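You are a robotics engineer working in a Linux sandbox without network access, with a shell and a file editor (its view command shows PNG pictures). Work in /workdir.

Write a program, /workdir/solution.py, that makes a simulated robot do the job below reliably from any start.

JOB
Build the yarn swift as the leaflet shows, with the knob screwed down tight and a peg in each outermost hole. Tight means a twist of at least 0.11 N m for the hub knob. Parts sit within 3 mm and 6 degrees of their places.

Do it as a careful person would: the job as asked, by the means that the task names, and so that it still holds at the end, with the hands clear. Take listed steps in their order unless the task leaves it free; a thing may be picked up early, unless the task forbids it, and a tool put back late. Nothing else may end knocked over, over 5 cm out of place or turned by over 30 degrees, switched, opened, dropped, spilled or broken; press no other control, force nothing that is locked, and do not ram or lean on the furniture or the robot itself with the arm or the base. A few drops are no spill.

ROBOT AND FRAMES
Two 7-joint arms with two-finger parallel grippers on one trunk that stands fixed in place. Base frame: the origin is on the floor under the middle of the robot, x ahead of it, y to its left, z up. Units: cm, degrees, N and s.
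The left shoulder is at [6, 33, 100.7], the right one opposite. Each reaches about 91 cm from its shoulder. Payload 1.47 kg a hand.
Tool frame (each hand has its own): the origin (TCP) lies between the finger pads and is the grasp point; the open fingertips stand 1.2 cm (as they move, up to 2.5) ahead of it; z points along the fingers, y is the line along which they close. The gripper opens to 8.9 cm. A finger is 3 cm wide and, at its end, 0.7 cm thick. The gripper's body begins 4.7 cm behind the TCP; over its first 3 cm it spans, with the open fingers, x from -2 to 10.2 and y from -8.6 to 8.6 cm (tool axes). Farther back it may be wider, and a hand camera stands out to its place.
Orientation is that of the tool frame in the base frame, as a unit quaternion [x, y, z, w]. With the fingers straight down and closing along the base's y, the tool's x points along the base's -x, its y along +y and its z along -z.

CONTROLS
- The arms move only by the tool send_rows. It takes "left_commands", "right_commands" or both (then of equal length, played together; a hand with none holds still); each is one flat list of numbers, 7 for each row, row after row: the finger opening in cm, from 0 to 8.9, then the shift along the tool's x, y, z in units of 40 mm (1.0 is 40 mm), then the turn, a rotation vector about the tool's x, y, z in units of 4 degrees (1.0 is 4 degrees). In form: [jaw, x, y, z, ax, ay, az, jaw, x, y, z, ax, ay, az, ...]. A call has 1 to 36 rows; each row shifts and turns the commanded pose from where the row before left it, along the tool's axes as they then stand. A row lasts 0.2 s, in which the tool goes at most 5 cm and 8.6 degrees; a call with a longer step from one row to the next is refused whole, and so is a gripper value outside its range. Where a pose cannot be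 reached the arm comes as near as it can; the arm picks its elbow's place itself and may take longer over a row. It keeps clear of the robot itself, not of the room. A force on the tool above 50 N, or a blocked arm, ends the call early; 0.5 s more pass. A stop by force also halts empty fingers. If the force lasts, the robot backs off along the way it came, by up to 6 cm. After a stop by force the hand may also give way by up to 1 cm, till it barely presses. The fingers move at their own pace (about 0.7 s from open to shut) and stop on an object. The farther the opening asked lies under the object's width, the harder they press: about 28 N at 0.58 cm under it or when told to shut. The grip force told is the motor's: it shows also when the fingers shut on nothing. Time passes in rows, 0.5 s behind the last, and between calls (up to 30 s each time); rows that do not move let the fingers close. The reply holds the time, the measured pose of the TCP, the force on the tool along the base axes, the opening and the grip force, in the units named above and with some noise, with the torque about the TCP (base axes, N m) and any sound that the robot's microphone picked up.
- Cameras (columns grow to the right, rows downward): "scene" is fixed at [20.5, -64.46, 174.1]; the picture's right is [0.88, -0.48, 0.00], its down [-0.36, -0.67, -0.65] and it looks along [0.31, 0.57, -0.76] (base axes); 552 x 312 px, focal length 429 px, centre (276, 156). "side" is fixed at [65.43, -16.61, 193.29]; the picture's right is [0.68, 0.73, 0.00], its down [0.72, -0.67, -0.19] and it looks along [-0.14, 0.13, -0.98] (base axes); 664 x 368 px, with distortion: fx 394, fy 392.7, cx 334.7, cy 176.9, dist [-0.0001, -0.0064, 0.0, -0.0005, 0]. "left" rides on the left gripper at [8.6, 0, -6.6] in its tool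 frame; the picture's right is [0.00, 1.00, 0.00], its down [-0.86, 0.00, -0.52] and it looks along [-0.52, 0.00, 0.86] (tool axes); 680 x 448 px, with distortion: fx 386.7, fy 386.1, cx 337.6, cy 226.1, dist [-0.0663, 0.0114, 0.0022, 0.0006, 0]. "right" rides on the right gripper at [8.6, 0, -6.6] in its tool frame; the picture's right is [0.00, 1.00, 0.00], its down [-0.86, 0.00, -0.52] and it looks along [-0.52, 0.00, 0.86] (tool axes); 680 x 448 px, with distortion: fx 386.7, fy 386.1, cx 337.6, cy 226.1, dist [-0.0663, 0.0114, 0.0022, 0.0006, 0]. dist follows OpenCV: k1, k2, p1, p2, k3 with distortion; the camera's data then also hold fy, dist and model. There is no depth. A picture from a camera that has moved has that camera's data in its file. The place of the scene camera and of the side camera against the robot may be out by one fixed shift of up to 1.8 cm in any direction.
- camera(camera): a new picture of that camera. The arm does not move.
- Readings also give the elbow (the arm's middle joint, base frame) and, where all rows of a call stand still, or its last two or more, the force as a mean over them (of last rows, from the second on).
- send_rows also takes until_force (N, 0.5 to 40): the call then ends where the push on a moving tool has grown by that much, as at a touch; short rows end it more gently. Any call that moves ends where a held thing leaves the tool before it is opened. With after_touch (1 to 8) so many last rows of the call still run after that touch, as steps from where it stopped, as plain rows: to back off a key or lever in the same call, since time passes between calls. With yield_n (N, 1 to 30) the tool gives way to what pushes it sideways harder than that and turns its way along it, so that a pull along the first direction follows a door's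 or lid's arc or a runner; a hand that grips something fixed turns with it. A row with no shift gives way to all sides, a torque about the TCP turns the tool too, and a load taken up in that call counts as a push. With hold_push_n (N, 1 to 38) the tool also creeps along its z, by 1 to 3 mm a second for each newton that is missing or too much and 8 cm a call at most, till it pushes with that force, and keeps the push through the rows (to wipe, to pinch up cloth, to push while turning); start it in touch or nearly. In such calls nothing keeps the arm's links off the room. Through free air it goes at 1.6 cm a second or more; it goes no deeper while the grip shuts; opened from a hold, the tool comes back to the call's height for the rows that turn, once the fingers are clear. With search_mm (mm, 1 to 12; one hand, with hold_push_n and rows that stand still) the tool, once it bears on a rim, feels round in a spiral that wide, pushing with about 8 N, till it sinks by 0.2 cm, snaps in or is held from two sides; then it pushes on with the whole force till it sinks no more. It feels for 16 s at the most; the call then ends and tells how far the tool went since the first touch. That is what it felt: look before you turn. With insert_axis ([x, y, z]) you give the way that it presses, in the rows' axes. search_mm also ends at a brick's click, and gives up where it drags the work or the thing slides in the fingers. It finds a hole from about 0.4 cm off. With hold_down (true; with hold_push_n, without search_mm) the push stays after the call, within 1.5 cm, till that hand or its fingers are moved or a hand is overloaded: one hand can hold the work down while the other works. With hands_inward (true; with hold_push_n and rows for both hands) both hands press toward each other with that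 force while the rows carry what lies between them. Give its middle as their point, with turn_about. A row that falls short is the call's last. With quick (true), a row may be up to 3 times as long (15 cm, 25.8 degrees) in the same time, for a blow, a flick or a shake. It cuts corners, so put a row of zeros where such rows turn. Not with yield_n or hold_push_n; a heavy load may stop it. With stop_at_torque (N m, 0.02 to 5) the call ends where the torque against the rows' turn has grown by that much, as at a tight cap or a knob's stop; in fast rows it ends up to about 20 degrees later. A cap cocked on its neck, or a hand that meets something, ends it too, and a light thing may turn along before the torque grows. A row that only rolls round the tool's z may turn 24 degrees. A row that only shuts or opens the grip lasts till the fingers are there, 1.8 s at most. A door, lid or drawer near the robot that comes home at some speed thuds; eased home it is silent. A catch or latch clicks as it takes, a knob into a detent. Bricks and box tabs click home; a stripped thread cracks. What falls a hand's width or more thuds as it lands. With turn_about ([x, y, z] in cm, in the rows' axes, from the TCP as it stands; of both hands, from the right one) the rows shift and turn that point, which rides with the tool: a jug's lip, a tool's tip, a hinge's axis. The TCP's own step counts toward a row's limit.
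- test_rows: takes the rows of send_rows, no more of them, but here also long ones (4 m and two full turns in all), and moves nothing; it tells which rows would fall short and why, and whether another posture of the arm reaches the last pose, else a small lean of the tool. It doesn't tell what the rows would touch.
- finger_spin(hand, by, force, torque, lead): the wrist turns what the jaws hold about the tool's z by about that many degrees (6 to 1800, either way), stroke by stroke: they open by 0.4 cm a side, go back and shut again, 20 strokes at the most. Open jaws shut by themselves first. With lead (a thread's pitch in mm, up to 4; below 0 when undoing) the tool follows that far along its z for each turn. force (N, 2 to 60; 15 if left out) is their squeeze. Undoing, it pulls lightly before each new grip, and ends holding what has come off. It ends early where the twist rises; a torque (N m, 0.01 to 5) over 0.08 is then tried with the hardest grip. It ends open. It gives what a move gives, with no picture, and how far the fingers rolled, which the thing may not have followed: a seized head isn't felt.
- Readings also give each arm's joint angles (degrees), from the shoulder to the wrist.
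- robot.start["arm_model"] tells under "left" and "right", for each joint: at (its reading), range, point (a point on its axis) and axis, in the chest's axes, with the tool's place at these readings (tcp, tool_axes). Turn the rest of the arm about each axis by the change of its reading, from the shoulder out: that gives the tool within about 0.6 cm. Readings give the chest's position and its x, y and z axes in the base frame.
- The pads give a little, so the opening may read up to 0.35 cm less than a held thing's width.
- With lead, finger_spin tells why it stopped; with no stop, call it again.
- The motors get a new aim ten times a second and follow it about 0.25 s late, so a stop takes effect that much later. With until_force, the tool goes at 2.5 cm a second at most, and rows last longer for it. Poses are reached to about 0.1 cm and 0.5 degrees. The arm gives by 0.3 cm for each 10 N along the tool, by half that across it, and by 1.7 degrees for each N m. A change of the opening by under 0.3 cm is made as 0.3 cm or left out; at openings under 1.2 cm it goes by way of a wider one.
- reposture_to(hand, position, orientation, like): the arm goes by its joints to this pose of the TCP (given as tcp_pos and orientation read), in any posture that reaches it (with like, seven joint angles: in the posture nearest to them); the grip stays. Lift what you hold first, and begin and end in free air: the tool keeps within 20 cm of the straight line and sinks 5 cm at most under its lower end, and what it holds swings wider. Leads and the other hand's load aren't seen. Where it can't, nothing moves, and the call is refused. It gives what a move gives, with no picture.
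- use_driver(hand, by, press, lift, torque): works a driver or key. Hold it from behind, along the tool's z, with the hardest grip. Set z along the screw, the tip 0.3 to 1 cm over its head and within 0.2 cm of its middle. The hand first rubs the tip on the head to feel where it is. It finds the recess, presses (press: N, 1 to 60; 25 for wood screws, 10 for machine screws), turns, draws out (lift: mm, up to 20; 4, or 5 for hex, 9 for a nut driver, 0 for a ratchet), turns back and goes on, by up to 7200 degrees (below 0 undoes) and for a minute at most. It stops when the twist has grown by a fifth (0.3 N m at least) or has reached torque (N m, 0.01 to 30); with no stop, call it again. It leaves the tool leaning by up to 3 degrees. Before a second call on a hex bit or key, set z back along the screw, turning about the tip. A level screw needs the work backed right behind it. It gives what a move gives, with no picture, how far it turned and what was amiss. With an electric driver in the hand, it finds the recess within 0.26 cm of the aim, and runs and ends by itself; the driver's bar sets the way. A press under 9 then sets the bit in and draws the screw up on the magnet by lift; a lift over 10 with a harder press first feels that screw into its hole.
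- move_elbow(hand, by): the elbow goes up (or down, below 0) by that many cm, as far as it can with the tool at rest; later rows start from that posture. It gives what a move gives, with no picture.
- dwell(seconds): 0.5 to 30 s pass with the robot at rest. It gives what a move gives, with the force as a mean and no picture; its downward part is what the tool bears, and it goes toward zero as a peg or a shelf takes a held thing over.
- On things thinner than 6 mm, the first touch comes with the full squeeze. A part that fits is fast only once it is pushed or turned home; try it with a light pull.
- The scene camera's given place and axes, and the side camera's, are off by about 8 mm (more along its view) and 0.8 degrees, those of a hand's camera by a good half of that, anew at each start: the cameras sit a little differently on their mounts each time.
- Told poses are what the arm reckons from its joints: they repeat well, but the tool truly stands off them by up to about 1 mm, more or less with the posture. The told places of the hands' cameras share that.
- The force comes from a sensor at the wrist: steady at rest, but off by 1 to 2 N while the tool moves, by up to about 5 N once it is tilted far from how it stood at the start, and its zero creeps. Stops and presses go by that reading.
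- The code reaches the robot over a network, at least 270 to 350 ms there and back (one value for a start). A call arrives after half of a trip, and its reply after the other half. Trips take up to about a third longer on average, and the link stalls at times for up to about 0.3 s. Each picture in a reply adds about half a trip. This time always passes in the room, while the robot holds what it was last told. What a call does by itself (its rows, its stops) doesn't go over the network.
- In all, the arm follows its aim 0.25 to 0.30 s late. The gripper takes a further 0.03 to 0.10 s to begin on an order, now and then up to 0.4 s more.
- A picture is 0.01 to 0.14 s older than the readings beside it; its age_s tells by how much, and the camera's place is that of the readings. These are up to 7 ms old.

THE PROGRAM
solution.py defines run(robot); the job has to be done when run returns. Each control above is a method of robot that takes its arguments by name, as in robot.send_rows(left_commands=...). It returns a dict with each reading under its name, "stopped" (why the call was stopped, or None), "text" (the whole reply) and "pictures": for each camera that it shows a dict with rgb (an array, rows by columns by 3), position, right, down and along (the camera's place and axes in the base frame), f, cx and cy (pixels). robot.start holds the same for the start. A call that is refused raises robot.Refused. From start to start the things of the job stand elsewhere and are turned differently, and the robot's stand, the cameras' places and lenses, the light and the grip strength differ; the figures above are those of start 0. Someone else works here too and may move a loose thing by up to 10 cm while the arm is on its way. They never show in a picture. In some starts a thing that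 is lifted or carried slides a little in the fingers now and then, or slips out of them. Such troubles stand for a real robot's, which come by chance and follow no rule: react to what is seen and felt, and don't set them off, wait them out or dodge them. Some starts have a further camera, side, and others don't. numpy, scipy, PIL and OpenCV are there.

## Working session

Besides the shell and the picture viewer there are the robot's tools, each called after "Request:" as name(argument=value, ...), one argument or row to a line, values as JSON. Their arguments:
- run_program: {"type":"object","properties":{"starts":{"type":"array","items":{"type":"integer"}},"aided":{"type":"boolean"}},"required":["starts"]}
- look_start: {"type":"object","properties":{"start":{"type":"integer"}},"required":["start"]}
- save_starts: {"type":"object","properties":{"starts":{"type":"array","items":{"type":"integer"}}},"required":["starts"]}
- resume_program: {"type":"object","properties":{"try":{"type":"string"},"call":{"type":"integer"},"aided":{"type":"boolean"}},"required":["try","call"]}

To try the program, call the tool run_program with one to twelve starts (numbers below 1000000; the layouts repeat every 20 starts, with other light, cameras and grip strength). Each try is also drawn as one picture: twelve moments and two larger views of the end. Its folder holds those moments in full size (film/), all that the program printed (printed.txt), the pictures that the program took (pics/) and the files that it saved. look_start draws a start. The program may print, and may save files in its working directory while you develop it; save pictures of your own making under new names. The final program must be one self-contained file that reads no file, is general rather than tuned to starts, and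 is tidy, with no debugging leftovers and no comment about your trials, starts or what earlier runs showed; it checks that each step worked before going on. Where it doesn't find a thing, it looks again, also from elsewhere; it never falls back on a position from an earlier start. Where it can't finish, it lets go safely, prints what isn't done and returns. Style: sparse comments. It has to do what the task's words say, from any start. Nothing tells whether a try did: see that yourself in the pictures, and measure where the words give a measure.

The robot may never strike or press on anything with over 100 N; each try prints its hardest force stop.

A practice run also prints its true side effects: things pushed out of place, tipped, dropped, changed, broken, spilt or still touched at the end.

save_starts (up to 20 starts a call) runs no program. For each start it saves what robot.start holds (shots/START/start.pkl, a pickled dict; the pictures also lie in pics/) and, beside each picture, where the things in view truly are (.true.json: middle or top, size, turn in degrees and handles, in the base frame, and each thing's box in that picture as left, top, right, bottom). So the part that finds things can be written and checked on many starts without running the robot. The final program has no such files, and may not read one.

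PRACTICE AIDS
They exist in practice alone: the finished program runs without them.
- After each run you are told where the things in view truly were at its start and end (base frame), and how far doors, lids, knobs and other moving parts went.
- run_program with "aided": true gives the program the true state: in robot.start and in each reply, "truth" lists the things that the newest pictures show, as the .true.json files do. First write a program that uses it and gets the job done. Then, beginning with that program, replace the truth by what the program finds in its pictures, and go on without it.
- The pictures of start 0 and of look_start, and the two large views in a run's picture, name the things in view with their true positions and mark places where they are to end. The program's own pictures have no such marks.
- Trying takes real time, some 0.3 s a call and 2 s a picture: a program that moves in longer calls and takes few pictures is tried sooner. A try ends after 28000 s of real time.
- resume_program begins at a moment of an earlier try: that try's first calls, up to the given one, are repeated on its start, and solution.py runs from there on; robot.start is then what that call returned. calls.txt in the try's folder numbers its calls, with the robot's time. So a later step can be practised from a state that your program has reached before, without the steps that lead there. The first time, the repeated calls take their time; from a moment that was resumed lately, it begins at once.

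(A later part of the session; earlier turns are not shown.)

```bash
cd /workdir && sed -n 525,915p solution.py
```

```text
# The job

BOARD_HALF = np.array([19, 44])
POST_TOP = 8.3
SEATS = {SPACER: 2.6, WASHER: 4.8, LOWER: 5.2, UPPER: 5.2, KNOB: 7.15}
RESTS = {WASHER: (0, 0.8), PEG: (0.1,)}
ARM_GRIP_OFFSET = 3.6
PEG_RADIUS = 15.5
PIN_LENGTH = 1.5
TWISTS = (0.16, 0.16, 0.16, 0.16, 0.14, 0.125)
TIGHT, LAST_TWIST = 0.11, 0.2
HEADINGS = np.arange(0, 360, 5.0)
HIGH = 32
TRIES = 7
Grip = namedtuple('Grip', 'merit tool pose')


class Job:
    def __init__(self, robot):
        self.robot = robot
        self.hands = [Hand(robot, 'left'), Hand(robot, 'right')]
        self.board = upright(48, 7, 75)
        self.mat_seen = np.zeros(GRID.shape[:2], bool)
        self.loose = {part: [] for part in (FOOT, SPACER, WASHER, LOWER, UPPER, KNOB, PEG)}
        self.built = set()
        self.hub = self.rack = None
        self.cross = 0
        self.pegged = set()
        self.tight = False
        self.troubles = 0

    @property
    def floor(self):
        return self.board[2, 3]

    def other(self, hand):
        return self.hands[1 - self.hands.index(hand)]

    def holds(self, part):
        return any(hand.part is part for hand in self.hands)

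    # What stands where

    def on_board(self, points):
        """How far inside the board's edge the points lie."""
        return (BOARD_HALF - abs(np.asarray(points)[..., :2] - self.board[:2, 3])).min(axis=-1)

    def within_bounds(self, points):
        return (self.on_board(points) > -12) & (points[:, 0] < self.board[0, 3] + BOARD_HALF[0] + 4)

    def seat(self, part, heading=0):
        return upright(*self.hub[:2, 3], self.hub[2, 3] + SEATS[part], heading)

    def peg_seat(self, heading):
        return self.seat(UPPER, heading) @ pose((PEG_RADIUS, 0, UPPER.height - PIN_LENGTH))

    def free_spokes(self):
        return [k for k in range(0, 4, 1 if UPPER in self.built else 2) if k not in self.pegged]

    def assembly(self, turn=0):
        cross = self.cross + turn
        things = [(part, self.seat(part, cross + 90 * (part is UPPER))) for part in self.built]
        things += [(PEG, self.peg_seat(cross + 90 * k)) for k in self.pegged]
        return things + ([(FOOT, self.hub)] if self.hub is not None else [])

    def obstacles(self, but=None, turn=0):
        things = [(part, T) for part, poses in self.loose.items() for T in poses if T is not but] + self.assembly(turn)
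        points = [apply(T, part.cloud) for part, T in things]
        points += [apply(T, [(0, 0, POST_TOP)]) for part, T in things if part is FOOT]
        leaflet = [(BOARD_HALF[0] + 1.5 + 0.45 * h, y, h - 1) for h in (2, 6, 9, 14, 20, 26) for y in range(-44, 45, 2)]
        return np.vstack(points + [apply(self.board, leaflet)])

    def clutter(self, view, part, T):
        """Low wooden things, such as racks, that the picture shows on the board round a part."""
        pixels = np.argwhere(ndimage.binary_erosion(view.masks['wood'], iterations=2))[::5, ::-1]
        pixels = pixels[part.gap(inv(T) @ view.camera, view.rays(pixels)) * view.f > 4]
        points = view.on_plane(pixels, self.floor + 0.8)
        return points[(self.on_board(points) > 1) & (norm(points - T[:3, 3], axis=1) < 9)] + (0, 0, 0.8)

    def note_board(self, views):
        for view in views:
            self.mat_seen |= view.plan('mat', self.floor) > 0.5
        cover = ndimage.uniform_filter(self.mat_seen.astype(float), (2 * BOARD_HALF / CELL).astype(int), mode='constant')
        self.board[:2, 3] = GRID[cover > 0.995 * cover.max()].mean(axis=0)

    def find(self, part, count, views):
        """Poses of up to so many loose parts of a kind; those that stand come first."""
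        poses = []
        for finder in (View.find, View.find_fallen) if part in (SPACER, KNOB, PEG) else (View.find,):
            fits = [fit for view in views for fit in finder(view, part, self.floor, self.within_bounds)]
            for fit in sorted(fits, key=lambda fit: -fit.support):
                if len(poses) < count and all(apart(fit.pose, T) > 2.5 for T in poses):
                    poses.append(fit.pose)
            if len(poses) == count:
                break
            for view, T in product(views, poses):
                view.ignore(part, T)
        return sorted(poses, key=lambda T: (not stands(T), apart(T, self.board)))

    def survey(self):
        """Looks the board over from above, and from other places while parts are missing."""
        self.loose.update({part: [] for part in self.built})
        wanted = {part: 4 - len(self.pegged) if part is PEG else 1 for part in self.loose
                  if part not in self.built and (part is not FOOT or self.hub is None)}
        for dx, dy in np.roll([(0, 0), (5, 9), (-6, -9), (6, -5)], -self.troubles, axis=0):
            views = []
            for hand, offsets in zip(self.hands, ((28, 4), (-8, -28))):
                for y in offsets:
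                    self.go(hand, self.in_reach(hand, over(*apply(self.board, (dx - 1, dy + y, 36)), 0, 26)))
                    views.append(hand.look())
            self.note_board(views)
            for view, (part, T) in product(views, self.assembly()):
                view.ignore(part, T)
            self.loose.update({part: self.find(part, count, views) for part, count in wanted.items()})
            wanted = {part: count for part, count in wanted.items() if len(self.loose[part]) < count}
            if not wanted:
                return

    def where(self, part):
        if not self.loose[part]:
            raise Trouble(f'the {part.name} has not been found')
        return self.loose[part][0]

    # Getting about

    def in_reach(self, hand, T):
        toward = np.r_[hand.shoulder[:2] - T[:2, 3], 0]
        while hand.spare(T) < 1 and norm(hand.shoulder[:2] - T[:2, 3]) > 30:
            T = pose(toward / norm(toward)) @ T
        return T

    def rest_pose(self, hand):
        return over(38, 66 * hand.sign, self.floor + HIGH, 20 * hand.sign)

    def park(self, hand):
        if not hand.parked:
            self.unwind(hand, self.rest_pose(hand))
            hand.parked = True

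    def hop(self, hand, target):
        """Up, across and down, with the fingers and what they hold clear of all that lies on the way."""
        start, points = hand.pose(), self.obstacles()
        line = np.linspace(start[:2, 3], target[:2, 3], 30)
        off = norm(points[:, None, :2] - line, axis=2).min(axis=1)
        hanging = [(14, -4.7), (hand.jaw / 2 + 5, 2.5)]
        if hand.part:
            body = apply(hand.held, np.vstack([hand.part.cloud, (0, 0, 0)]))
            hanging.append((norm(body[:, :2], axis=1).max() + 2.5, body[:, 2].max()))
        level = max(points[off < radius, 2].max(initial=self.floor + 1.6) + down + 1.3 for radius, down in hanging)
        up, above = (raised(T, max(0, level - T[2, 3])) for T in (start, target))
        way = [T for T, end in ((up, start), (above, target)) if T[2, 3] > end[2, 3]]
        hand.move(*way, target, pace=3.0 if hand.part else 4.5)

    def unwind(self, hand, target):
        """Goes to a pose high over the board and by the joints, which brings the arm back to its plain posture."""
        hand.rise(max(0.5, self.floor + HIGH - hand.pose()[2, 3]), pace=3)
        if hand.pose()[2, 3] > self.floor + 20:
            with suppress(self.robot.Refused):
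                hand.reposture(self.in_reach(hand, raised(target, max(0, self.floor + HIGH - target[2, 3]))))
        self.hop(hand, target)

    def travel(self, hand, target):
        if hand.spare(target) < -2:
            raise Trouble(f'the {hand.side} hand cannot reach so far')
        if hand.pose()[:3, 2] @ target[:3, 2] > 0.6:
            self.hop(hand, target)
        else:
            self.unwind(hand, target)

    def go(self, hand, target):
        if not self.other(hand).part:
            self.park(self.other(hand))
        if hand.wound_up():
            self.park(hand)
        self.travel(hand, target)

    def withdraw(self):
        """Sets down what is held and brings both hands up and aside."""
        for hand in sorted(self.hands, key=lambda hand: bool(hand.part)):
            if hand.part:
                self.put_back(hand)
            elif not hand.parked:
                hand.fingers(min(hand.read('opening') + 1.2, 8.9))
                hand.rise(4)
            self.park(hand)

    def hand_at_work(self):
        return next((hand for hand in self.hands if not hand.parked), self.hands[self.troubles % 2])

    def facing(self, hand, T, headings=HEADINGS):
        """Of these headings the one nearest to the hand's present one that leaves the wrist room to turn."""
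        now = hand.roll(hand.pose())
        rolls = np.array([hand.roll(over(*T[:3, 3], a)) for a in headings])
        return headings[np.argmin(abs(rolls - now) + 3 * np.maximum(abs(rolls) - 90, 0))]

    # Picking up

    @staticmethod
    def opening_for(part):
        return max(part.width + 1.8, 3.5)

    def grips(self, part, T):
        """The ways of taking a part from above, as poses of the tool and of the part."""
        reach = fingertips(part.width)
        if not stands(T):
            x, y, z = apply(T, (0, 0, min(part.height / 2, 2.6)))
            return [(over(x, y, max(z - 0.8, self.floor + 0.15) + reach, bearing(T[:, 2]) + 180 * (part is PEG)), T)]
        tips = max(part.grip - 0.8 * (tilt_of(T) > 6), self.floor + 0.12 - T[2, 3])
        grip = pose((-ARM_GRIP_OFFSET * bool(part.half), 0, tips + reach)) @ DOWN
        poses = [T @ upright(0, 0, 0, a) for a in ((0, 180) if part.half else HEADINGS)]
        return [(turned @ grip, turned) for turned in poses]

    def best_grip(self, hand, part, clutter=(), turn=0):
        """The grip on the next part of a kind that leaves the hand most room and strains the arm least."""
        T = self.where(part)
        points = np.vstack([self.obstacles(T, turn), *clutter])
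        points = points[norm(points[:, :2] - T[:2, 3], axis=1) < 22]
        now = hand.roll(hand.pose())

        def merit(tool):
            room = room_for_hand(tool, part.width, self.opening_for(part), points) if len(points) else 9
            roll, spare = hand.roll(tool), min(hand.spare(tool), hand.spare(raised(tool, 9)))
            strain = 0.008 * max(abs(roll) - 110, 0) + 0.2 * max(abs(roll) - 155, 0) + 0.001 * abs(roll - now)
            return min(room, 1.5) - strain + min(spare, 0) + 0.03 * (min(spare, 14) - 7)

        return max((Grip(merit(tool), tool, turned) for tool, turned in self.grips(part, T)), key=lambda grip: grip.merit)

    def make_room(self, part):
        """Chooses the hand for the next part, and turns the cross if it is in the way or a peg's hole is out of reach."""
        def option(hand, turn):
            merit = self.best_grip(hand, part, turn=turn).merit
            if part is PEG:
                placer = hand if stands(self.where(PEG)) else self.other(hand)
                merit = min(merit, max(self.hole_margin(placer, self.cross + turn + 90 * k) for k in self.free_spokes()))
            return merit - (0.8 + 0.002 * abs(turn)) * bool(turn), turn, hand

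        options = [option(hand, 0) for hand in self.hands]
        if LOWER in self.built and max(merit for merit, _, _ in options) < 0.5:
            options += [option(hand, turn) for hand, turn in product(self.hands, range(-180, 181, 15)) if self.may_swing(turn)]
        _, turn, hand = max(options, key=lambda option: option[0])
        if turn:
            self.swing(turn)
            self.overview()
        return hand

    def refit(self, view, part, gate):
        """Updates the pose of the next loose part of a kind from a near view."""
        fit = view.fit_loose(part, self.where(part), gate, 4 if self.holds(part) else 0.1)
        if part in (SPACER, KNOB) and fit.support < 0.7:
            fit = view.fit_any_way(part, apply(fit.pose, part.middle)[:2], self.floor)
        if not (len(fit.holes) >= 3 and view.is_kind(part, fit.pose) if part.half else fit.support > 0.4):
            raise Trouble(f'the {part.name} is not where it was')
        T = fit.pose
        rest = min(self.floor + np.array(RESTS.get(part, [0])), key=lambda z: abs(T[2, 3] + 0.1 - z))
        if self.hub is not None and stands(T) and abs(T[2, 3] - rest) < 0.7:
            T = view.fit(part, upright(*T[:2, 3], rest, heading_of(T)), (1, 1, 0.02, 0.1, 0.1, 3), 0.6).pose
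        self.loose[part][0] = T
        return T

    def hover(self, hand, part):
        """Brings the open hand over a loose part and returns the grip to take."""
        hand.jaw = self.opening_for(part)
        grip = self.best_grip(hand, part)
        for look in range(5):
            far = part.half or part is FOOT or (look == 0 and part is not PEG)
            self.go(hand, raised(grip.tool, 9 if far else 5))
            view = hand.look()
            T = self.refit(view, part, 0.8 if look else 1.8)
            grip = self.best_grip(hand, part, () if part in (FOOT, PEG) else self.clutter(view, part, T))
            if look and apart(grip.tool, view.tool) < 0.3 and abs(wrap(heading_of(grip.tool) - heading_of(view.tool))) < 12:
                break
        return grip

    def grasp(self, hand, part):
        _, tool, T = self.hover(hand, part)
        if part is FOOT:
            T = self.touch_foot(hand, heading_of(tool))
            hand.rise(part.grip - part.height + fingertips(part.width) - fingertips(hand.jaw))
        else:
            hand.move(raised(tool, 3.5))
            if hand.press(hand.pose()[2, 3] - tool[2, 3], 5, 0.3) > 0.3:
                raise Trouble(f'the fingers met something on the way to the {part.name}')
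        if T[2, 3] + part.height < self.floor + 0.7 and stands(T):
            # The fingers ride up over a flat part on the bare mat unless they start in touch with the mat.
            hand.fingers(part.width + 0.6)
            hand.press(0.6, 2, 0.04)
        if not part.width - 0.55 < hand.fingers(0) < part.width + 0.3:
            hand.let_go(self.opening_for(part))
            raise Trouble(f'the fingers did not close on the {part.name}')
        del self.loose[part][0]
        x, _, z = apply(inv(hand.pose()), T[:3, 3])
        hand.part, hand.held, hand.source = part, pose((x, 0, z), tool[:3, :3].T @ T[:3, :3]), T

    def pick(self, part):
        """Lifts a part, sets it upright if it has fallen, and returns the hand that holds it."""
        for _ in range(4):
            hand = self.make_room(part)
            self.grasp(hand, part)
            if stands(hand.source):
                if part is PEG:
                    self.rack = hand.source
            elif part is PEG:
                hand = self.hand_over(hand)
            hand.rise(3, pace=1.0)
            if stands(hand.source):
                if part is not FOOT:
                    self.in_hand(hand, hand.look())
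                return hand
            self.tumble(hand)
        raise Trouble(f'the {part.name} could not be stood up')

    def in_hand(self, hand, view):
        """Measures how the held part sits between the fingers."""
        part = hand.part
        expected = view.tool @ hand.held
        if part is SPACER and apart(expected, hand.source) > 2:
            # Its outline is lost against the foot, but its hole tells whether it has moved.
            pixel = view.hole(expected, part.holes[0], 0.4)
            if pixel is None or norm(pixel - view.project(apply(expected, (0, 0, part.height)))) > 2:
                raise Trouble('the spacer slid in the fingers')
            return
        swing = 3 if part is PEG else 0.2
        firm = view.fit(part, expected, (0.3, 0.3, 0.04, swing, 0.3, 0.3), 0.5)
        slid = [view.fit(part, expected @ pose((x, 0, z)), (0.3, 0.3, 0.3, swing, 0.3, 0.3), 0.4)
                for x, z, _ in 0.4 * ring(np.arange(0, 360, 90))]
        tipped = view.fit(part, expected, (1, 0.3, 1, swing, 0.5 if part in (WASHER, KNOB) else 8, 0.3), 1.0)
        free = max(*slid, tipped, key=lambda fit: fit.score)
        fit = free if free.score > 1.15 * firm.score + 10 or free.holes and not firm.holes else firm
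        if fit.score < 60 or part.holes and not fit.holes and fit is not firm:
            raise Trouble(f'the {part.name} is not seen in the fingers')
        hand.held = inv(view.tool) @ fit.pose

    def put_back(self, hand):
        """Sets the held part down where it was taken from."""
        part, place = hand.part, hand.source
        if part is PEG and stands(place):
            return self.rack_peg(hand)
        self.travel(hand, raised(place, 2.5) @ inv(hand.held))
        hand.press(2.7, 3, 0.15)
        hand.let_go(self.opening_for(part))
        self.loose[part].insert(0, place)
        hand.rise(6)

    def rack_peg(self, hand):
        """Puts the held peg into the hole that was emptied last or, failing that, lays it on the mat."""
        if self.rack is not None:
            mouth = raised(self.rack, PIN_LENGTH)
            with suppress(Trouble, self.robot.Refused):
                self.travel(hand, raised(mouth, 1.6) @ inv(hand.held))
                view = hand.look()
                pixel = view.hole(mouth, (0, 0, 0.5), 0.6)
                if pixel is not None:
                    mouth[:3, 3] = view.on_plane([pixel], mouth[2, 3])[0]
                    self.insert_peg(hand, lambda view: mouth)
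                    self.loose[PEG].insert(0, self.rack)
        if hand.part:
            self.tumble(hand)

    def hand_over(self, giver):
        """Turns a peg that was picked up lying upright in the air, and has the other hand take it by its head."""
        taker, shown = self.other(giver), upright(38, 0, self.floor + HIGH - 3, 100 * giver.sign)
        self.unwind(giver, over(44, 20 * giver.sign, self.floor + HIGH, 0))
        self.travel(giver, shown @ inv(giver.held))
        self.loose[PEG].insert(0, giver.pose() @ giver.held)
        self.grasp(taker, PEG)
        giver.let_go(4.5)
        giver.move(giver.pose() @ pose((0, 0, -12)))
        self.park(giver)
        return taker

    def tumble(self, hand):
        """Lets a part down on a clear spot with the hand leaning; a short one then falls onto its underside."""
        part, points = hand.part, self.obstacles()
        cells = GRID[::15, ::15].reshape(-1, 2)
        cells = cells[self.on_board(cells) > 4 + part.height]

        def merit(xy):
            out = xy - hand.shoulder[:2]
            behind = xy - out / norm(out) * np.arange(0, 25, 3)[:, None]
            return min(norm(behind[:, None] - points[:, :2], axis=2).min(), 14) - 0.3 * max(abs(norm(out) - 55) - 6, 0)

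        xy = max(cells, key=merit)
        self.travel(hand, over(*xy, self.floor + 6, bearing(xy - hand.shoulder[:2]), 60))
        hand.press(5, 2.5, 0.15)
        middle = apply(hand.pose() @ hand.held, part.middle)
        hand.let_go(self.opening_for(part))
        self.loose[part].insert(0, upright(*middle[:2], self.floor))
        hand.rise(6)

    # The foot
```

```bash
cd /workdir && sed -n 914,1316p solution.py
```

```text
    # The foot

    def site_margin(self, xy):
        """By how much a place for the foot leaves room for both hands and for the arms to swing."""
        margins = [self.on_board(xy) - 9]
        for hand in self.hands:
            d = norm(xy - hand.shoulder[:2], axis=1)
            margins += [(59 - d) / 2, d - 32]
        for part, room in ((PEG, 18.5), (SPACER, 9), (KNOB, 9.5), (WASHER, 10), (LOWER, 9), (UPPER, 12)):
            for T in self.loose[part]:
                margins.append(norm(xy[:, None] - apply(T, part.cloud)[:, :2], axis=2).min(axis=1) - room)
        return np.min(margins, axis=0)

    def best_site(self):
        here = self.where(FOOT)[:2, 3]
        cells = GRID[::5, ::5].reshape(-1, 2)
        sites = np.vstack([here, cells[self.on_board(cells) > 7]])
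        worth = np.minimum(self.site_margin(sites), 2.5) - 0.02 * norm(sites - here, axis=1)
        worth[0] += 2
        return sites[worth.argmax()]

    def feel_top(self, hand, level):
        """Lowers the fingers astride the post, slowly from this level on; returns the height at which they rest."""
        hand.jaw = self.opening_for(FOOT)
        fast = hand.pose()[2, 3] - fingertips(hand.jaw) - level
        if hand.press(fast, 2.5, 0.4) > 0.3 or not 0.1 < hand.press(5, 2.5, 0.12) < 4.8:
            raise Trouble('the top of the foot was not felt')
        return hand.pose()[2, 3] - fingertips(hand.read('opening'))

    def touch_foot(self, hand, heading):
        """The foot's pose, at the height felt by the fingers."""
        hand.jaw = self.opening_for(FOOT)
        hand.move(over(*self.where(FOOT)[:3, 3] + (0, 0, POST_TOP + 0.3 + fingertips(hand.jaw)), heading), pace=2.5)
        foot = self.refit(hand.look(), FOOT, 0.8)
        return upright(*foot[:2, 3], self.feel_top(hand, foot[2, 3] + FOOT.height + 2.5) - FOOT.height, heading)

    def stand_foot(self):
        """Leaves the foot where it is if there is room to build, or else carries it by its post to such a place."""
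        site = self.best_site()
        if norm(site - self.where(FOOT)[:2, 3]) > 1.5:
            hand = self.pick(FOOT)
            hand.source = upright(*site, hand.source[2, 3], self.facing(hand, upright(*site, 0)))
            self.put_back(hand)
        for hand in self.hands[::-1]:
            self.calibrate(hand)
        if norm(self.best_site() - self.where(FOOT)[:2, 3]) > 1.5:
            raise Trouble('there is no room to build where the foot stands now')
        self.hub = self.loose[FOOT].pop()

    def calibrate(self, hand):
        """Finds how the camera really sits on the hand, from views of the foot from all sides and a touch on its top."""
        foot, views = self.where(FOOT), []
        ahead = bearing(foot[:3, 3] - hand.shoulder)
        hand.jaw = 8.9
        for roll, height, side, pitch in ((120, 14, 0, 0), (60, 22, 0, 0), (0, 15, 6, 18), (0, 15, -6, -18),
                                          (-60, 22, 0, 0), (-120, 14, 0, 0)):
            T = over(*foot[:3, 3], ahead + roll, pitch) @ pose((0, side, -height))
            self.go(hand, self.in_reach(hand, T))
            views.append(hand.look())
            foot = self.refit(views[-1], FOOT, 1.8)
        floor = self.touch_foot(hand, ahead + roll)[2, 3]
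        hand.rise(8)

        def scatter(x):
            places = [apply(view.told @ pose(x[:3], x[3:6]), p) for view, p in zip(views, seen)]
            return np.ravel(places - np.r_[x[6:], floor])

        for _ in range(2):
            seen = [(inv(view.camera) @ view.fit(FOOT, foot, (2, 2, 2, 0.05, 0.05, 0.05), 1.5).pose)[:3, 3] for view in views]
            x, miss = solve(scatter, [0.3, 0.3, 0.8] + [0.5] * 3 + [999] * 2, 0.04 ** -2)
            foot = upright(*x[6:], floor)
            for view in views:
                view.camera = view.told @ pose(x[:3], x[3:6])
        if miss.std() > 0.12:
            raise Trouble('the foot moved while it was measured')
        hand.mount, self.loose[FOOT], self.board[2, 3] = pose(x[:3], x[3:6]), [foot], floor

    # Looking at the work

    def see_hub(self, view, elsewhere=()):
        places = [self.hub[:2, 3], *elsewhere]
        fits = [view.fit(FOOT, upright(*xy, self.floor), (1, 1, 0.07, 0.05, 0.05, 0.05)) for xy in places]
        fit = max(fits, key=lambda fit: fit.support)
        if fit.support < 0.15:
            raise Trouble('the foot is not where it was')
        self.hub = upright(*fit.pose[:3, 3])

    def see_cross(self, view, span):
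        self.cross = view.spoke(self.hub, self.seat(LOWER)[2, 3] + LOWER.height, self.cross, span)

    def see_arm(self, view, quarter):
        """The pose of the arm that points so many quarter turns from the cross's heading."""
        fit = view.fit(SPOKE, self.seat(UPPER, self.cross + 90 * quarter), (0.15, 0.15, 0.1, 1.5, 2, 3))
        if len(fit.holes) < 2 or apart(fit.pose, self.hub) > 0.55:
            raise Trouble('the arms are not seen where the hub was')
        self.cross = heading_of(fit.pose) - 90 * quarter
        return fit.pose

    def overview(self):
        """Looks straight down on the hub; notes where it stands, how the cross is turned and which holes have pegs."""
        hand = self.hand_at_work()
        hand.jaw = 8.9
        for _ in range(3):
            hub, ahead = self.hub, bearing(self.hub[:3, 3] - hand.shoulder)
            heading = ahead + wrap(4 * (self.cross - ahead)) / 4
            self.go(hand, self.in_reach(hand, upright(*hub[:3, 3], heading) @ over(-4, 0, 36, 0, 31)))
            view = hand.look()
            self.see_hub(view, view.spots('brown', self.floor + 1.6, 6.3, 7.3, (1, -0.7), 0.25)[:3])
            if LOWER in self.built:
                self.see_cross(view, 90)
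            if apart(hub, self.hub) < 2 and (LOWER not in self.built or abs(wrap(4 * (self.cross - heading))) < 60):
                break
        collar = 0.7 * ring(np.arange(0, 360, 30)) + (0, 0, 2.6)
        self.pegged = {k for k in range(4) if self.tight
                       and view.shows('pink', apply(self.peg_seat(self.cross + 90 * k), collar)).mean() > 0.5}
        return view

    def sits(self, view, part, seat, tolerance):
        fit = view.fit(part, seat, (0.1, 0.1, 0.5, 1.5, 1.5, 3))
        seen = len(fit.holes) >= 3 if part.half else fit.support > 0.35
        return seen and norm(fit.pose[:3, 3] - seat[:3, 3]) < tolerance

    def over_hub(self):
        """Brings an open hand over the post and returns it with what it sees there."""
        hand = self.hand_at_work()
        hand.jaw = max(hand.jaw, 4.2)
        self.go(hand, over(*self.hub[:2, 3], self.floor + 16.5, self.facing(hand, self.hub)))
        view = hand.look()
        self.see_hub(view)
        return hand, view

    def is_on(self, part):
        """Checks afresh whether a part is at its seat."""
        self.built.discard(part)
        if part.half:
            view = self.overview()
            if part is LOWER:
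                self.see_cross(view, 90)
            quarters = (0,) if part is LOWER else (0, 1)
            on = all(self.sits(view, SPOKE, self.seat(part, self.cross + 90 * k), 0.45) for k in quarters)
        elif part is SPACER:
            # It does not show against the foot, so the fingers feel for it.
            hand, top = self.over_hub()[0], self.seat(WASHER)[2, 3]
            on = abs(self.feel_top(hand, top + 0.6) - top) < 0.4
            hand.rise(7)
        else:
            on = self.sits(self.over_hub()[1], part, self.seat(part), 1.3 if part is KNOB and not self.tight else 0.45)
        if on:
            self.built.add(part)
        return on

    # Putting on

    def align(self, hand, aim, gap, tolerance):
        """Brings the held part to `gap` over the pose that aim(view) gives, looking and correcting in turn."""
        for look in range(10):
            view = hand.look()
            self.in_hand(hand, view)
            target = raised(aim(view), gap)
            miss = inv(target) @ view.tool @ hand.held
            if norm(miss[:2, 3]) < tolerance * (1 + look / 5) and abs(miss[2, 3]) < 0.3 and norm(rotvec(miss)) < 1.2 + look / 8:
                return gap + miss[2, 3]
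            tool = target @ inv(hand.held)
            hand.move(raised(tool, 0.4), tool, pace=1.0, rest=0)
        raise Trouble(f'the {hand.part.name} could not be lined up')

    def cross_headings(self):
        """Headings for the first arm that keep both arms off the knob and the pegs, and the first off the second."""
        def room(heading):
            first, second = (apply(self.seat(LOWER, heading + a), LOWER.cloud) for a in (0, 90))
            both = np.vstack([first, second])
            return min([6] + [bonus + norm(arms[:, None, :2] - apply(T, part.cloud)[:, :2], axis=2).min()
                              for arms, part, bonus in ((both, KNOB, 0), (both, PEG, 2), (first, UPPER, 0))
                              for T in self.loose[part]])

        rooms = np.array([room(a) for a in HEADINGS])
        return HEADINGS[rooms > rooms.max() - 0.5]

    def put_on_post(self, part):
        """Takes a part and lowers it over the post, to its seat or, the knob, to the thread; returns the hand."""
        hand = self.pick(part)
        headings = self.cross_headings() if part is LOWER else self.cross + np.array([90, 270]) if part is UPPER else HEADINGS
        heading = self.facing(hand, self.hub, headings)
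        depth = POST_TOP - SEATS[part]
        way_in, slack = {KNOB: (0.6, 0.3), WASHER: (depth, 1.3)}.get(part, (depth, 0.6))

        def aim(view):
            nonlocal heading
            self.see_hub(view)
            if part is UPPER:
                self.see_cross(view, 20)
                self.see_arm(view, 0)
                heading = self.cross + 90 + 180 * round((heading - self.cross - 90) / 180)
            return raised(self.seat(part, heading), depth)

        self.travel(hand, raised(self.seat(part, heading), depth + 2) @ inv(hand.held))
        for _ in range(3):
            left = hand.press(self.align(hand, aim, 0.6, 0.06) + way_in, 4, 0.15)
            if slack < left and (left < depth - 0.7 or part is KNOB):
                left -= hand.feel_way_down(4)
            if left < slack or part is KNOB:
                if part is LOWER:
                    self.cross = heading
                return hand
            hand.rise(self.floor + POST_TOP + 1 - (hand.pose() @ hand.held)[2, 3], pace=1.0)
        raise Trouble(f'the {part.name} does not go onto the post')

    def fit_part(self, part):
        hand = self.put_on_post(part)
        hand.let_go(part.width + 1.2)
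        hand.rise(6)

    def spin(self, hand, twist):
        """Screws the knob on by some turns; tells whether the twist was reached."""
        hand.part = hand.held = None
        hand.state = self.robot.finger_spin(hand=hand.side, by=900, lead=1.0, torque=twist)
        hand.jaw, stop = KNOB.width + 1.5, hand.state['stopped']
        if stop and 'twist' not in stop:
            raise Trouble(f'screwing the knob down stopped: {stop}')
        return bool(stop)

    def snug(self, hand):
        """Gives the knob a last slow turn, which the foot may follow; tells whether the wrist felt it to be tight."""
        idle = hand.read('wrist_torque')[2]
        hand.fingers(0)
        stopped = hand.send([[0, 0, 0, 0, 0, 0, 0.25]] * 24, stop_at_torque=LAST_TWIST)
        felt = hand.read('wrist_torque')[2] - idle
        hand.fingers(KNOB.width + 1.5)
        return stopped or felt > 1.1 * TIGHT

    def fit_knob(self):
        self.tight = False
        if KNOB not in self.built:
            self.spin(self.put_on_post(KNOB), TWISTS[0])
        for twist in TWISTS:
            hand, _ = self.over_hub()
            hand.jaw = KNOB.width + 1.5
            grip = over(*self.seat(KNOB)[:3, 3] + (0, 0, 0.55 + fingertips(KNOB.width)), heading_of(hand.pose()))
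            hand.move(raised(grip, 4))
            if hand.press(4, 4, 0.3) > 0.3:
                raise Trouble('the fingers met something on the way to the knob')
            self.tight = self.spin(hand, twist) and self.snug(hand)
            hand.rise(6)
            if self.tight:
                return

    # The pegs

    def hole_margin(self, hand, heading):
        T = self.peg_seat(heading)
        tool = over(*T[:2, 3], T[2, 3] + 14, 0)
        room = [apart(T, peg) - 4 for peg in self.loose[PEG] if stands(peg)]
        return min([hand.spare(tool) - 1, self.on_board(T[:2, 3]) - 4] + room)

    def may_swing(self, turn):
        """Whether the cross can turn so far without meeting a peg that stands in a rack."""
        near = [bearing((T - self.hub)[:, 3]) for T in self.loose[PEG] if stands(T) and apart(T, self.hub) < 19]
        return all(np.sign(turn) * (angle - self.cross) % (90 if UPPER in self.built else 180) > abs(turn) + 12 for angle in near)

    def swing(self, turn):
        """Turns the cross, with the open fingers astride an arm that has no peg yet."""
        def way(k, flip):
            angles = self.cross + 90 * k + np.linspace(0, turn, int(abs(turn) / 4) + 2)
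            return [self.seat(UPPER, a) @ upright(10.5, 0, 0.8 + fingertips(4.2), flip) @ DOWN for a in angles]

        def ease(option):
            hand, poses = option
            return min(min(hand.spare(T), (165 - abs(hand.roll(T))) / 5) for T in poses) - 2 * hand.parked

        ways = [way(k, flip) for k, flip in product(self.free_spokes(), (0, 180))]
        hand, poses = max(product(self.hands, ways), key=ease)
        hand.jaw = 4.2
        self.go(hand, raised(poses[0], 3))
        if hand.press(3, 3, 0.2) > 0.3:
            raise Trouble('the fingers met the arm they were to turn')
        hand.move(*poses[1:], rest=0)
        self.cross += turn - 2.5 * np.sign(turn)
        hand.rise(4)

    def fit_peg(self):
        if len(self.pegged) == 4:
            return self.straighten_pegs()
        if not self.pegged:
            self.overview()
        hand = self.pick(PEG)
        k = max(self.free_spokes(), key=lambda k: self.hole_margin(hand, self.cross + 90 * k))
        radial = self.cross + 90 * k
        heading = self.facing(hand, self.peg_seat(radial), radial + np.array([90, 270]))

        def aim(view):
            return upright(*apply(self.see_arm(view, k), (PEG_RADIUS, 0, UPPER.height)), heading)

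        self.travel(hand, upright(*self.peg_seat(radial)[:3, 3] + (0, 0, PIN_LENGTH + 2), heading) @ inv(hand.held))
        self.insert_peg(hand, aim)
        self.pegged.add(k)

    def insert_peg(self, hand, aim):
        """Lowers the held peg into the hole whose mouth aim(view) gives; lets go only once it is seen or felt to be in."""
        def sunk(left):
            view = hand.look()
            try:
                self.in_hand(hand, view)
                return aim(view)[2, 3] - (view.tool @ hand.held)[2, 3]
            except Trouble:
                if left > 0.2:
                    raise
                return PIN_LENGTH

        caught = False
        for _ in range(6):
            if not caught:
                left = self.align(hand, aim, 0.8, 0.04) + PIN_LENGTH - 0.1
            left = hand.press(left, 2.5, 0.08)
            if sunk(left) > (0.5 if caught else 0.9):
                hand.let_go(PEG.width + 1.2)
                hand.rise(5, pace=1.5)
                return
            # A pin that slips in as the hand eases off is pushed on: pulled back, it would jam and lift the work.
            depth = 0
            while -0.2 < depth < 0.5 and left < PIN_LENGTH + 0.4:
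                hand.rise(0.3, pace=0.4)
                left += 0.3
                depth = sunk(left)
            caught = depth > 0
        raise Trouble('the peg does not go into its hole')

    def leaning_pegs(self, view):
        """The seats of the pegs that lean in their holes, each with the way it leans."""
        leaning = []
        for k in self.pegged:
            seat = self.peg_seat(self.cross + 90 * k)
            straight = view.fit(PEG, seat, (0.15, 0.15, 0.15, 1, 1, 0.1))
            fits = [view.fit(PEG, seat @ pose(turn=10 * axis), (0.15, 0.15, 0.3, 5, 5, 0.1))
                    for axis in ring(np.arange(0, 360, 60))]
            best = max(fits, key=lambda fit: fit.score)
            if tilt_of(best.pose) > 5 and best.score > 1.15 * straight.score:
                leaning.append((seat, bearing(best.pose[:, 2])))
        return leaning

    def straighten_pegs(self):
        """Brings the fingers loosely round each leaning peg, so that it stands up and sinks home."""
        for seat, lean in self.leaning_pegs(self.overview()):
            hand = max(self.hands, key=lambda hand: self.hole_margin(hand, heading_of(seat)))
            hand.jaw = 8.9
            heading = self.facing(hand, seat, lean + np.array([90, 270]))
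            grip = over(*apply(seat, (0, 0, PEG.grip - 1 + fingertips(PEG.width))), heading)
            self.go(hand, raised(grip, 5))
            if hand.press(5, 3, 0.3) > 0.3:
                raise Trouble('the fingers met something on the way to a leaning peg')
            for opening in (5, 3.5, PEG.width + 0.3, PEG.width + 1.5):
                hand.fingers(opening)
            hand.rise(6, pace=1.5)

    def has_pegs(self, count):
        view = self.overview()
        return len(self.pegged) >= count and (count < 4 or not self.leaning_pegs(view))

    # The whole

    def steps(self):
        """Each step's name, how it is done and how it is checked."""
        return [
            ('stand the foot', self.stand_foot, lambda: self.hub is not None),
            *[(f'put on the {part.name}', partial(self.fit_part, part), partial(self.is_on, part))
              for part in (SPACER, WASHER, LOWER, UPPER)],
            ('screw down the knob', self.fit_knob, lambda: self.is_on(KNOB) and self.tight),
            *[(f'put in peg {n}', self.fit_peg, partial(self.has_pegs, n)) for n in (1, 2, 3, 4)]]

    def attempt(self, name, step, done):
        """Does a step till its check passes; after any trouble it first takes stock of everything."""
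        for again in range(TRIES):
            try:
                if again or self.hub is None:
                    self.withdraw()
                    if self.hub is not None:
                        self.overview()
                    if done():
                        return True
                    self.survey()
                step()
                if done():
                    return True
                raise Trouble('the check failed')
            except (Trouble, self.robot.Refused) as why:
                print(f'Trying to {name}: {why}')
                self.troubles += 1
        return False

    def build(self):
        steps = self.steps()
        while steps and self.attempt(*steps[0]):
            del steps[0]
        for _ in range(3):
            try:
                self.withdraw()
                break
            except (Trouble, self.robot.Refused) as why:
                print(f'Trying to withdraw: {why}')
        print('Not done: ' + ', '.join(name for name, _, _ in steps) if steps else 'The yarn swift is built.')


def run(robot):
    Job(robot).build()
```

```bash
cd /workdir && sed -n '195,400p' runs/041_start80/calls.txt | tr '\n' ';' | cut -c1-9000; echo; cat runs/041_start80/printed.txt; cat dev/shim.py; cat dev/lg.sh dev/sum.sh dev/ed.py dev/off.py
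```

```text
195 508.4 s send_rows;196 508.7 s camera;197 510.2 s send_rows;198 513.9 s send_rows;199 550.2 s finger_spin;200 552.0 s send_rows;201 559.1 s send_rows;202 560.4 s send_rows;203 562.4 s send_rows;204 563.6 s send_rows;205 563.9 s camera;206 566.2 s send_rows;207 566.6 s camera;208 569.5 s send_rows;209 569.8 s camera;210 571.4 s send_rows;211 571.7 s camera;212 573.5 s send_rows;213 576.7 s send_rows;214 578.2 s send_rows;215 580.0 s send_rows;216 580.4 s camera;217 583.7 s send_rows;218 584.0 s camera;219 585.8 s send_rows;220 586.1 s camera;221 587.9 s send_rows;222 588.2 s camera;223 590.0 s send_rows;224 590.3 s camera;225 592.1 s send_rows;226 592.5 s camera;227 594.3 s send_rows;228 594.7 s camera;229 601.7 s send_rows;230 602.0 s camera;231 603.8 s send_rows;232 605.7 s send_rows;233 607.8 s send_rows;234 608.1 s camera;235 611.8 s send_rows;236 615.9 s send_rows;237 618.3 s send_rows;238 620.0 s send_rows;239 622.7 s send_rows;240 623.0 s camera;241 626.6 s send_rows;242 626.9 s camera;243 628.5 s send_rows;244 628.8 s camera;245 630.4 s send_rows;246 633.7 s send_rows;247 635.2 s send_rows;248 637.0 s send_rows;249 637.4 s camera;250 643.7 s send_rows;251 644.0 s camera;252 646.0 s send_rows;253 646.3 s camera;254 648.1 s send_rows;255 648.4 s camera;256 650.2 s send_rows;257 650.6 s camera;258 656.6 s send_rows;259 657.0 s camera;260 658.8 s send_rows;261 659.1 s camera;262 660.9 s send_rows;263 661.2 s camera;264 663.0 s send_rows;265 663.3 s camera;266 665.1 s send_rows;267 665.5 s camera;268 666.4 s camera;269 668.2 s send_rows;270 668.5 s camera;271 674.4 s send_rows;272 674.7 s camera;273 676.6 s send_rows;274 676.9 s camera;275 678.7 s send_rows;276 679.0 s camera;277 680.8 s send_rows;278 681.2 s camera;279 683.0 s send_rows;280 683.3 s camera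;281 684.2 s camera;282 686.0 s send_rows;283 686.4 s camera;284 688.2 s send_rows;285 688.5 s camera;286 694.7 s send_rows;287 695.0 s camera;288 696.8 s send_rows;289 697.1 s camera;290 698.9 s send_rows;291 699.3 s camera;292 701.1 s send_rows;293 701.4 s camera;294 703.2 s send_rows;295 703.5 s camera;296 704.4 s camera;297 706.2 s send_rows;298 706.5 s camera;299 708.4 s send_rows;300 708.7 s camera;301 710.5 s send_rows;302 710.8 s camera;303 712.7 s send_rows;304 713.0 s camera;305 719.4 s send_rows;306 719.7 s camera;307 721.5 s send_rows;308 721.8 s camera;309 723.6 s send_rows;310 723.9 s camera;311 725.7 s send_rows;312 726.0 s camera;313 727.8 s send_rows;314 728.2 s camera;315 729.0 s camera;316 730.8 s send_rows;317 731.2 s camera;318 733.0 s send_rows;319 733.3 s camera;320 739.7 s send_rows;321 740.1 s camera;322 741.9 s send_rows;323 742.2 s camera;324 744.0 s send_rows;325 744.3 s camera;326 746.1 s send_rows;327 746.5 s camera;328 748.3 s send_rows;329 748.6 s camera;330 749.4 s camera;331 751.2 s send_rows;332 751.5 s camera;333 753.4 s send_rows;334 753.7 s camera;335 755.5 s send_rows;336 755.8 s camera;337 762.2 s send_rows;338 762.5 s camera;339 764.4 s send_rows;340 764.7 s camera;341 766.5 s send_rows;342 766.8 s camera;343 768.6 s send_rows;344 769.0 s camera;345 770.8 s send_rows;346 771.1 s camera;347 777.5 s send_rows;348 777.8 s camera;349 778.4 s camera;350 781.4 s send_rows;351 784.4 s reposture_to;352 787.7 s send_rows;353 789.1 s send_rows;354 790.4 s send_rows;355 792.3 s send_rows;356 794.8 s send_rows;357 797.7 s reposture_to;358 799.0 s send_rows;359 803.8 s send_rows;360 804.2 s camera;361 806.6 s send_rows;362 806.9 s camera;363 808.5 s send_rows;364 811.5 s reposture_to;365 813.6 s send_rows;366 816.4 s send_rows;367 816.7 s camera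;368 819.1 s send_rows;369 819.4 s camera;370 820.9 s send_rows;371 823.6 s reposture_to;372 825.7 s send_rows;373 830.4 s send_rows;374 830.7 s camera;375 833.1 s send_rows;376 833.4 s camera;377 838.8 s send_rows;378 839.1 s camera;379 840.7 s send_rows;380 841.0 s camera;381 842.6 s send_rows;382 845.9 s send_rows;383 847.1 s send_rows;384 849.0 s send_rows;385 849.3 s camera;386 856.0 s send_rows;387 856.4 s camera;388 858.4 s send_rows;389 858.7 s camera;390 860.5 s send_rows;391 860.9 s camera;392 862.6 s send_rows;393 863.0 s camera;394 864.8 s send_rows;395 865.1 s camera;396 866.9 s send_rows;397 867.2 s camera;398 874.3 s send_rows;399 874.6 s camera;400 876.5 s send_rows;

Trying to put in peg 2: the peg does not go into its hole
Trying to put in peg 4: the fingers met something on the way to the peg
Trying to put in peg 4: the fingers met something on the way to the peg
Trying to put in peg 4: the fingers met something on the way to the peg
Trying to put in peg 4: the fingers met something on the way to the peg
Trying to put in peg 4: the fingers met something on the way to the peg
Trying to put in peg 4: the fingers met something on the way to the peg
Trying to put in peg 4: the fingers met something on the way to the peg
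Not done: put in peg 4


# ---- development shim ----
import pickle, time, traceback, os
np.set_printoptions(precision=2, suppress=True, linewidth=200)
LOG = open('log.txt', 'w')
def log(*a): print(*a, file=LOG, flush=True)
class Spy:
    def __init__(s, r): s.r = r; s.start = r.start; s.Refused = r.Refused; s.n = CALL0; s.truth = {}; s.clock = 0
    def __getattr__(s, k):
        f = getattr(s.r, k)
        def g(**kw):
            out = f(**kw); s.n += 1; s.clock = out.get('clock', s.clock)
            if k == 'camera': s.seen = out.get('truth'); s.pic = out['pictures'][kw['camera']]
            elif k != 'test_rows':
                h = kw.get('hand') or ('left' if 'left_commands' in kw else 'right')
                n = len(kw.get(h + '_commands', [])) // 7
                if out['stopped'] and 'FORCE' not in out['stopped'] and not any(w in out['stopped'] for w in ('force on the tool changed', 'it sank', 'twist at')): log('!!! ODD STOP', out['stopped'][:200])
                if out.get('sound') or out.get('sounds') or 'thud' in out['text'] or 'crack' in out['text']: log('!!! SOUND', [l[:100] for l in out['text'].splitlines() if 'sound' in l or 'thud' in l or 'crack' in l])
                log(f'  #{s.n} {s.clock:.0f}s {k[:6]} {h[0]} n={n}', out[h + '_tcp_pos'], 'F', out[h + '_force'], 'open', out[h + '_opening'], 'j', [round(a) for a in out[h + '_joint angles']], {a: out[a] for a in ('fingers rolled', 'strokes') if a in out} or '', 'STOP ' + out['stopped'].replace('the force on the tool changed by as much as was asked','FORCE')[:150 if 'search_mm' in kw or k[0] == 'f' else 45] if out['stopped'] else '')
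            return out
        return g
def fmt(T): return f'{T[:3,3]} hd {heading_of(T):.1f} tilt {min(tilt_of(T),180-tilt_of(T)):.1f}'
TRUE = {'foot': 'foot', 'spacer': 'spacer', 'washer': 'washer', 'knob': 'knob', 'peg': 'peg'}
def truth(part, T):
    c = [t for t in SPY.seen or [] if TRUE.get(part.name, 'swift arm') in t['name']]
    if not c: return ''
    t = min(c, key=lambda t: norm(np.array(t['centre'][:2]) - T[:2, 3]))
    return f"true {t['centre'][:2]} z {t['foot_top_z'][0]} yaw {t['yaw']} tilt {t['tilt']}"
_look = Hand.look
def look(self):
    v = _look(self); v.n = SPY.n
    fr = traceback.extract_stack()[-2]
    log(f'#{SPY.n} look {self.side[0]} in {fr.name}', fmt(v.tool))
    if self.part and SPY.seen:
        c = [t for t in SPY.seen if TRUE.get(self.part.name, 'swift arm') in t['name']]
        if c:
            t = min(c, key=lambda t: norm(t['centre'] - v.tool[:3, 3])); log('    HELD', self.part.name[-6:], apply(inv(v.tool), t['centre']), 'tilt', t['tilt'])
    if SAVE:
        pic = dict(SPY.pic); pic['rgb'] = cv2.imencode('.png', pic['rgb'])[1]
        pickle.dump(dict(pic=pic, mount=self.mount, lens_place=self.lens_place, truth=SPY.seen, where=fr.name, side=self.side, part=self.part and self.part.name, held=self.held, opening=self.read('opening'), hub=JOB.hub, floor=JOB.floor, cross=JOB.cross), open(f'v_{SPY.n:04d}.pkl', 'wb'))
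    return v
Hand.look = look
_fit = View.fit
def fit(self, part, T, sigma, gate=0.8):
    f = _fit(self, part, T, sigma, gate); st = [x.name for x in traceback.extract_stack()[-6:-1]]; who = st[-2] if st[-1] == 'fit_loose' else st[-1]
    if who not in ('find', 'find_arms', 'calibrate', 'fit_any_way', '<listcomp>'):
        D = inv(T) @ f.pose
        log(f'    {who} {part.name[-6:]} {fmt(f.pose)} d {D[:3,3]} {rotvec(D)} sc {f.score:.0f} su {f.support:.2f} h {len(f.holes)}', truth(part, f.pose))
    return f
View.fit = fit
_any = View.fit_any_way
def fit_any_way(self, part, xy, floor):
    f = _any(self, part, xy, floor); log(f'    any_way {part.name} seed {xy} {fmt(f.pose)} axis {f.pose[:3,2]} sc {f.score:.0f} su {f.support:.2f}', truth(part, f.pose)); return f
View.fit_any_way = fit_any_way
_solve = solve
def solve(residual, sigma, *a, **k):
    x, e = _solve(residual, sigma, *a, **k)
    if residual.__name__ == 'scatter': log('    calib', x, 'std %.3f' % e.std())
    return x, e
_survey = Job.survey
def survey(self, *a, **k):
    _survey(self, *a, **k); log('board', fmt(self.board))
    for p, L in self.loose.items(): log('   ', p.name, [fmt(T) for T in L])
Job.survey = survey
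_touch = Job.touch_foot
def touch_foot(self, *a):
    T = _touch(self, *a); log('    touched floor', fmt(T)); return T
Job.touch_foot = touch_foot
def dump(job):
    names = lambda p: p and p.name
    d = {k: v for k, v in vars(job).items() if k not in ('robot', 'hands', 'loose', 'built')}
    d['loose'] = {p.name: L for p, L in job.loose.items()}; d['built'] = [p.name for p in job.built]
    d['hands'] = [{k: (names(v) if k == 'part' else v) for k, v in vars(h).items() if k not in ('robot', 'state')} for h in job.hands]
    return d
_attempt = Job.attempt
STEP = -1
def attempt(self, name, step, done):
    global STEP
    STEP += 1
    if STEP < STEP0: return True
    if STEP >= STEP1: return False
    log(f'=== step {STEP} {name} at call {SPY.n}')
    pickle.dump((STEP, SPY.n, dump(self)), open(f'state_{STEP}.pkl', 'wb'))
    return _attempt(self, name, step, done)
Job.attempt = attempt
_overview = Job.overview
def overview(self):
    v = _overview(self); log('    overview hub', fmt(self.hub), 'cross %.1f' % self.cross, self.pegged); return v
Job.overview = overview
_swing = Job.swing
def swing(self, turn):
    log('    SWING', turn); _swing(self, turn)
Job.swing = swing
_feel = Job.feel_top
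def feel_top(self, *a):
    z = _feel(self, *a); log('    felt top %.2f' % z); return z
Job.feel_top = feel_top
_print = print
def print(*a, **k):
    _print(*a, **k)
    if 'file' not in k: _print('!!!', *a, file=LOG, flush=True)
STEP0 = CALL0 = VERBOSE = 0
def run(robot):
    global SPY, JOB, STEP0, CALL0
    if RESUME: STEP0, CALL0, d = pickle.loads(RESUME)
    SPY = Spy(robot)
    if RESUME:
        SPY.start = {**SPY.r.dwell(seconds=0.5), 'pictures': {h: dict(position=[0, 0, 0], right=[1, 0, 0], down=[0, 1, 0], along=[0, 0, 1]) for h in ('left', 'right')}, 'chest position': [0, 0, 100.7], 'arm_model': {'left': {'point': [[6, 33, 0]]}, 'right': {'point': [[6, -33, 0]]}}}; SPY.n += 1
    JOB = job = Job(SPY)
    if RESUME:
        P = {p.name: p for p in job.loose}
        for h, v in zip(job.hands, d.pop('hands')): h.lens_place = CAMERA; vars(h).update(v); h.part = P.get(h.part)
        job.loose = {P[k]: v for k, v in d.pop('loose').items()}; job.built = {P[k] for k in d.pop('built')}
        vars(job).update(d); job.tight = job.tight or STEP0 > 5
    t = time.time()
    try: job.build()
    except Exception: log('!!!', traceback.format_exc()[-600:]); print(traceback.format_exc().splitlines()[-1])
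    print('calls', SPY.n, 'clock %.0f' % SPY.clock, 'real %.0f' % (time.time() - t))
# forced drops: DROPS = [(part name, share of the first long carry)], each used once
DROPS = []
_send = Hand.send
def send(self, rows, **stops):
    st = [x.name for x in traceback.extract_stack()[-6:-1]]
    if self.part and DROPS and DROPS[0][0] in self.part.name and 'travel' in st and ('fit_peg' == st[-3] or 'put_on_post' == st[-3]):
        i = int(len(rows) * DROPS.pop(0)[1]); log('    FORCED DROP at row', i, 'of', len(rows))
        _send(self, rows[:i] + [[6.5] + r[1:] for r in rows[i:i + 3]], **stops)
        _send(self, [[6.5] + [0] * 6] * 3); _send(self, [[0] * 7])
        return True
    return _send(self, rows, **stops)
Hand.send = send
#!/bin/bash
# lg.sh run step [step_end] [pattern]: compact log of steps
f=$(ls -d /workdir/runs/$1* | head -1)/log.txt
awk -v a="$2" -v b="${3:-$2}" '/^=== step/{on=($3>=a && $3<=b)} on' $f | grep -E "${4:-.}" | sed -E 's/ +/ /g; s/\[ /[/g; s/send_r //; s/-0\.( |\])/0\1/g; s/ 0\. / 0 /g' | cut -c1-${W:-190}
#!/bin/bash
# sum.sh run: troubles, floor touches, changes of held parts
for d in /workdir/runs/$1*; do echo "== $(basename $d) floor $(grep 'touched floor' $d/log.txt | sed -E 's/.* ([0-9.]+) *\] hd.*/\1/' | tr '\n' ' ')"; 
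python3 - $d/log.txt <<'PY'
import sys,re
ref=None;step='';n=''
for l in open(sys.argv[1]):
    if l.startswith('==='): step=l.split()[2]; ref=None
    elif l.startswith('#') or l.startswith('  #'): n=l.split()[0]
    elif l.startswith('!!!'): print('  step',step,n,l.strip()[4:170]); ref=None
    elif 'HELD' in l:
        v=[float(x) for x in re.search(r'\[(.*)\]',l).group(1).split()]; t=float(l.split()[-1]); t=min(t,180-t)
        if ref and (max(abs(a-b) for a,b in zip(v,ref))>.33 or t>2.5): print('  step',step,n,'SLIDE',l.strip()[5:],'from',ref)
        elif t>2.5: print('  step',step,n,'TILT',l.strip()[5:])
        ref=v
PY
done
"""edit helpers: with Ed('act') as e: e.rep(a,b); e.body(name,new)"""
import re
class Ed:
    def __init__(s,n): s.f='/workdir/dev/%s.py'%n; s.s=open(s.f).read()
    def __enter__(s): return s
    def __exit__(s,t,*a):
        if t is None: open(s.f,'w').write(s.s)
    def rep(s,a,b):
        assert s.s.count(a)==1,(s.s.count(a),a); s.s=s.s.replace(a,b)
    def span(s,name):
        m=list(re.finditer(r'    def %s\(self.*?(?=\n    (def |# [A-Z][^.\n]*\n\n|@)|\n\n\n|\Z)'%name,s.s,re.S)); assert len(m)==1,(name,len(m)); return m[0]
    def body(s,name,new):
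        m=s.span(name); tail='\n' if m.group(0).endswith('\n') else ''
        s.s=s.s[:m.start()]+new.strip('\n')+tail+s.s[m.end():]
    def drop(s,name):
        m=s.span(name); s.s=s.s[:m.start()]+s.s[m.end()+1:]
    def before(s,name,new):
        m=s.span(name); s.s=s.s[:m.start()]+new.strip('\n')+'\n\n'+s.s[m.start():]
import sys,pickle,glob,json,time; sys.path.insert(0,'/workdir/dev')
from see import *
np.set_printoptions(precision=2,suppress=True,linewidth=170)
def mount(x): return inv(CAMERA)@pose(CAMERA[:3,3]+x[:3],Rotation.from_rotvec(x[3:],degrees=True).as_matrix()@CAMERA[:3,:3])
M2={'left':mount(np.array([0,.037,-.189, -.16,-.151,.289])),'right':mount(np.array([.192,.249,0, .077,0,.156]))}
def load(f,M=None):
    d=pickle.load(open(glob.glob(f)[0],'rb')); h=list(d['pictures'])[0]
    return View(d['pictures'][h],CAMERA,M[h] if M else np.eye(4)),d
def draw(v,fits,scale=.75):
    im=np.ascontiguousarray((v.image*[70,105,90]*1.1).clip(0,255).astype(np.uint8)[:,:,::-1])
    for part,T in fits:
        g=np.stack(np.meshgrid(np.arange(680.),np.arange(448.)),-1).reshape(-1,2)[::3]
        e=part.gap(inv(T)@v.camera,v.rays(g))*v.f
        for q in g[abs(e)<.6].astype(int): im[q[1],q[0]]=(0,0,255)
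        for x,h,r in part.holes:
            for q in v.project(apply(T,[x,0,h]+r*ring(np.arange(0,360,20)))): cv2.circle(im,tuple(q.round().astype(int)),0,(255,255,0),-1)
    return cv2.resize(im,None,fx=scale,fy=scale,interpolation=cv2.INTER_AREA) if scale!=1 else im
def sheet(ims,cols=3,out='/workdir/v/a.jpg'):
    while len(ims)%cols: ims.append(ims[0]*0)
    cv2.imwrite(out,np.vstack([np.hstack(ims[i:i+cols]) for i in range(0,len(ims),cols)]),[1,92])
def loadv(f):
    d=pickle.load(open(f,'rb')); p=dict(d['pic']); p['rgb']=cv2.imdecode(p['rgb'],1)
    v=View(p,d.get('lens_place',CAMERA),d['mount']); v.raw=p['rgb'][:,:,::-1].copy(); return v,d
PARTS={p.name:p for p in (FOOT,SPACER,WASHER,LOWER,UPPER,KNOB,PEG)}
```

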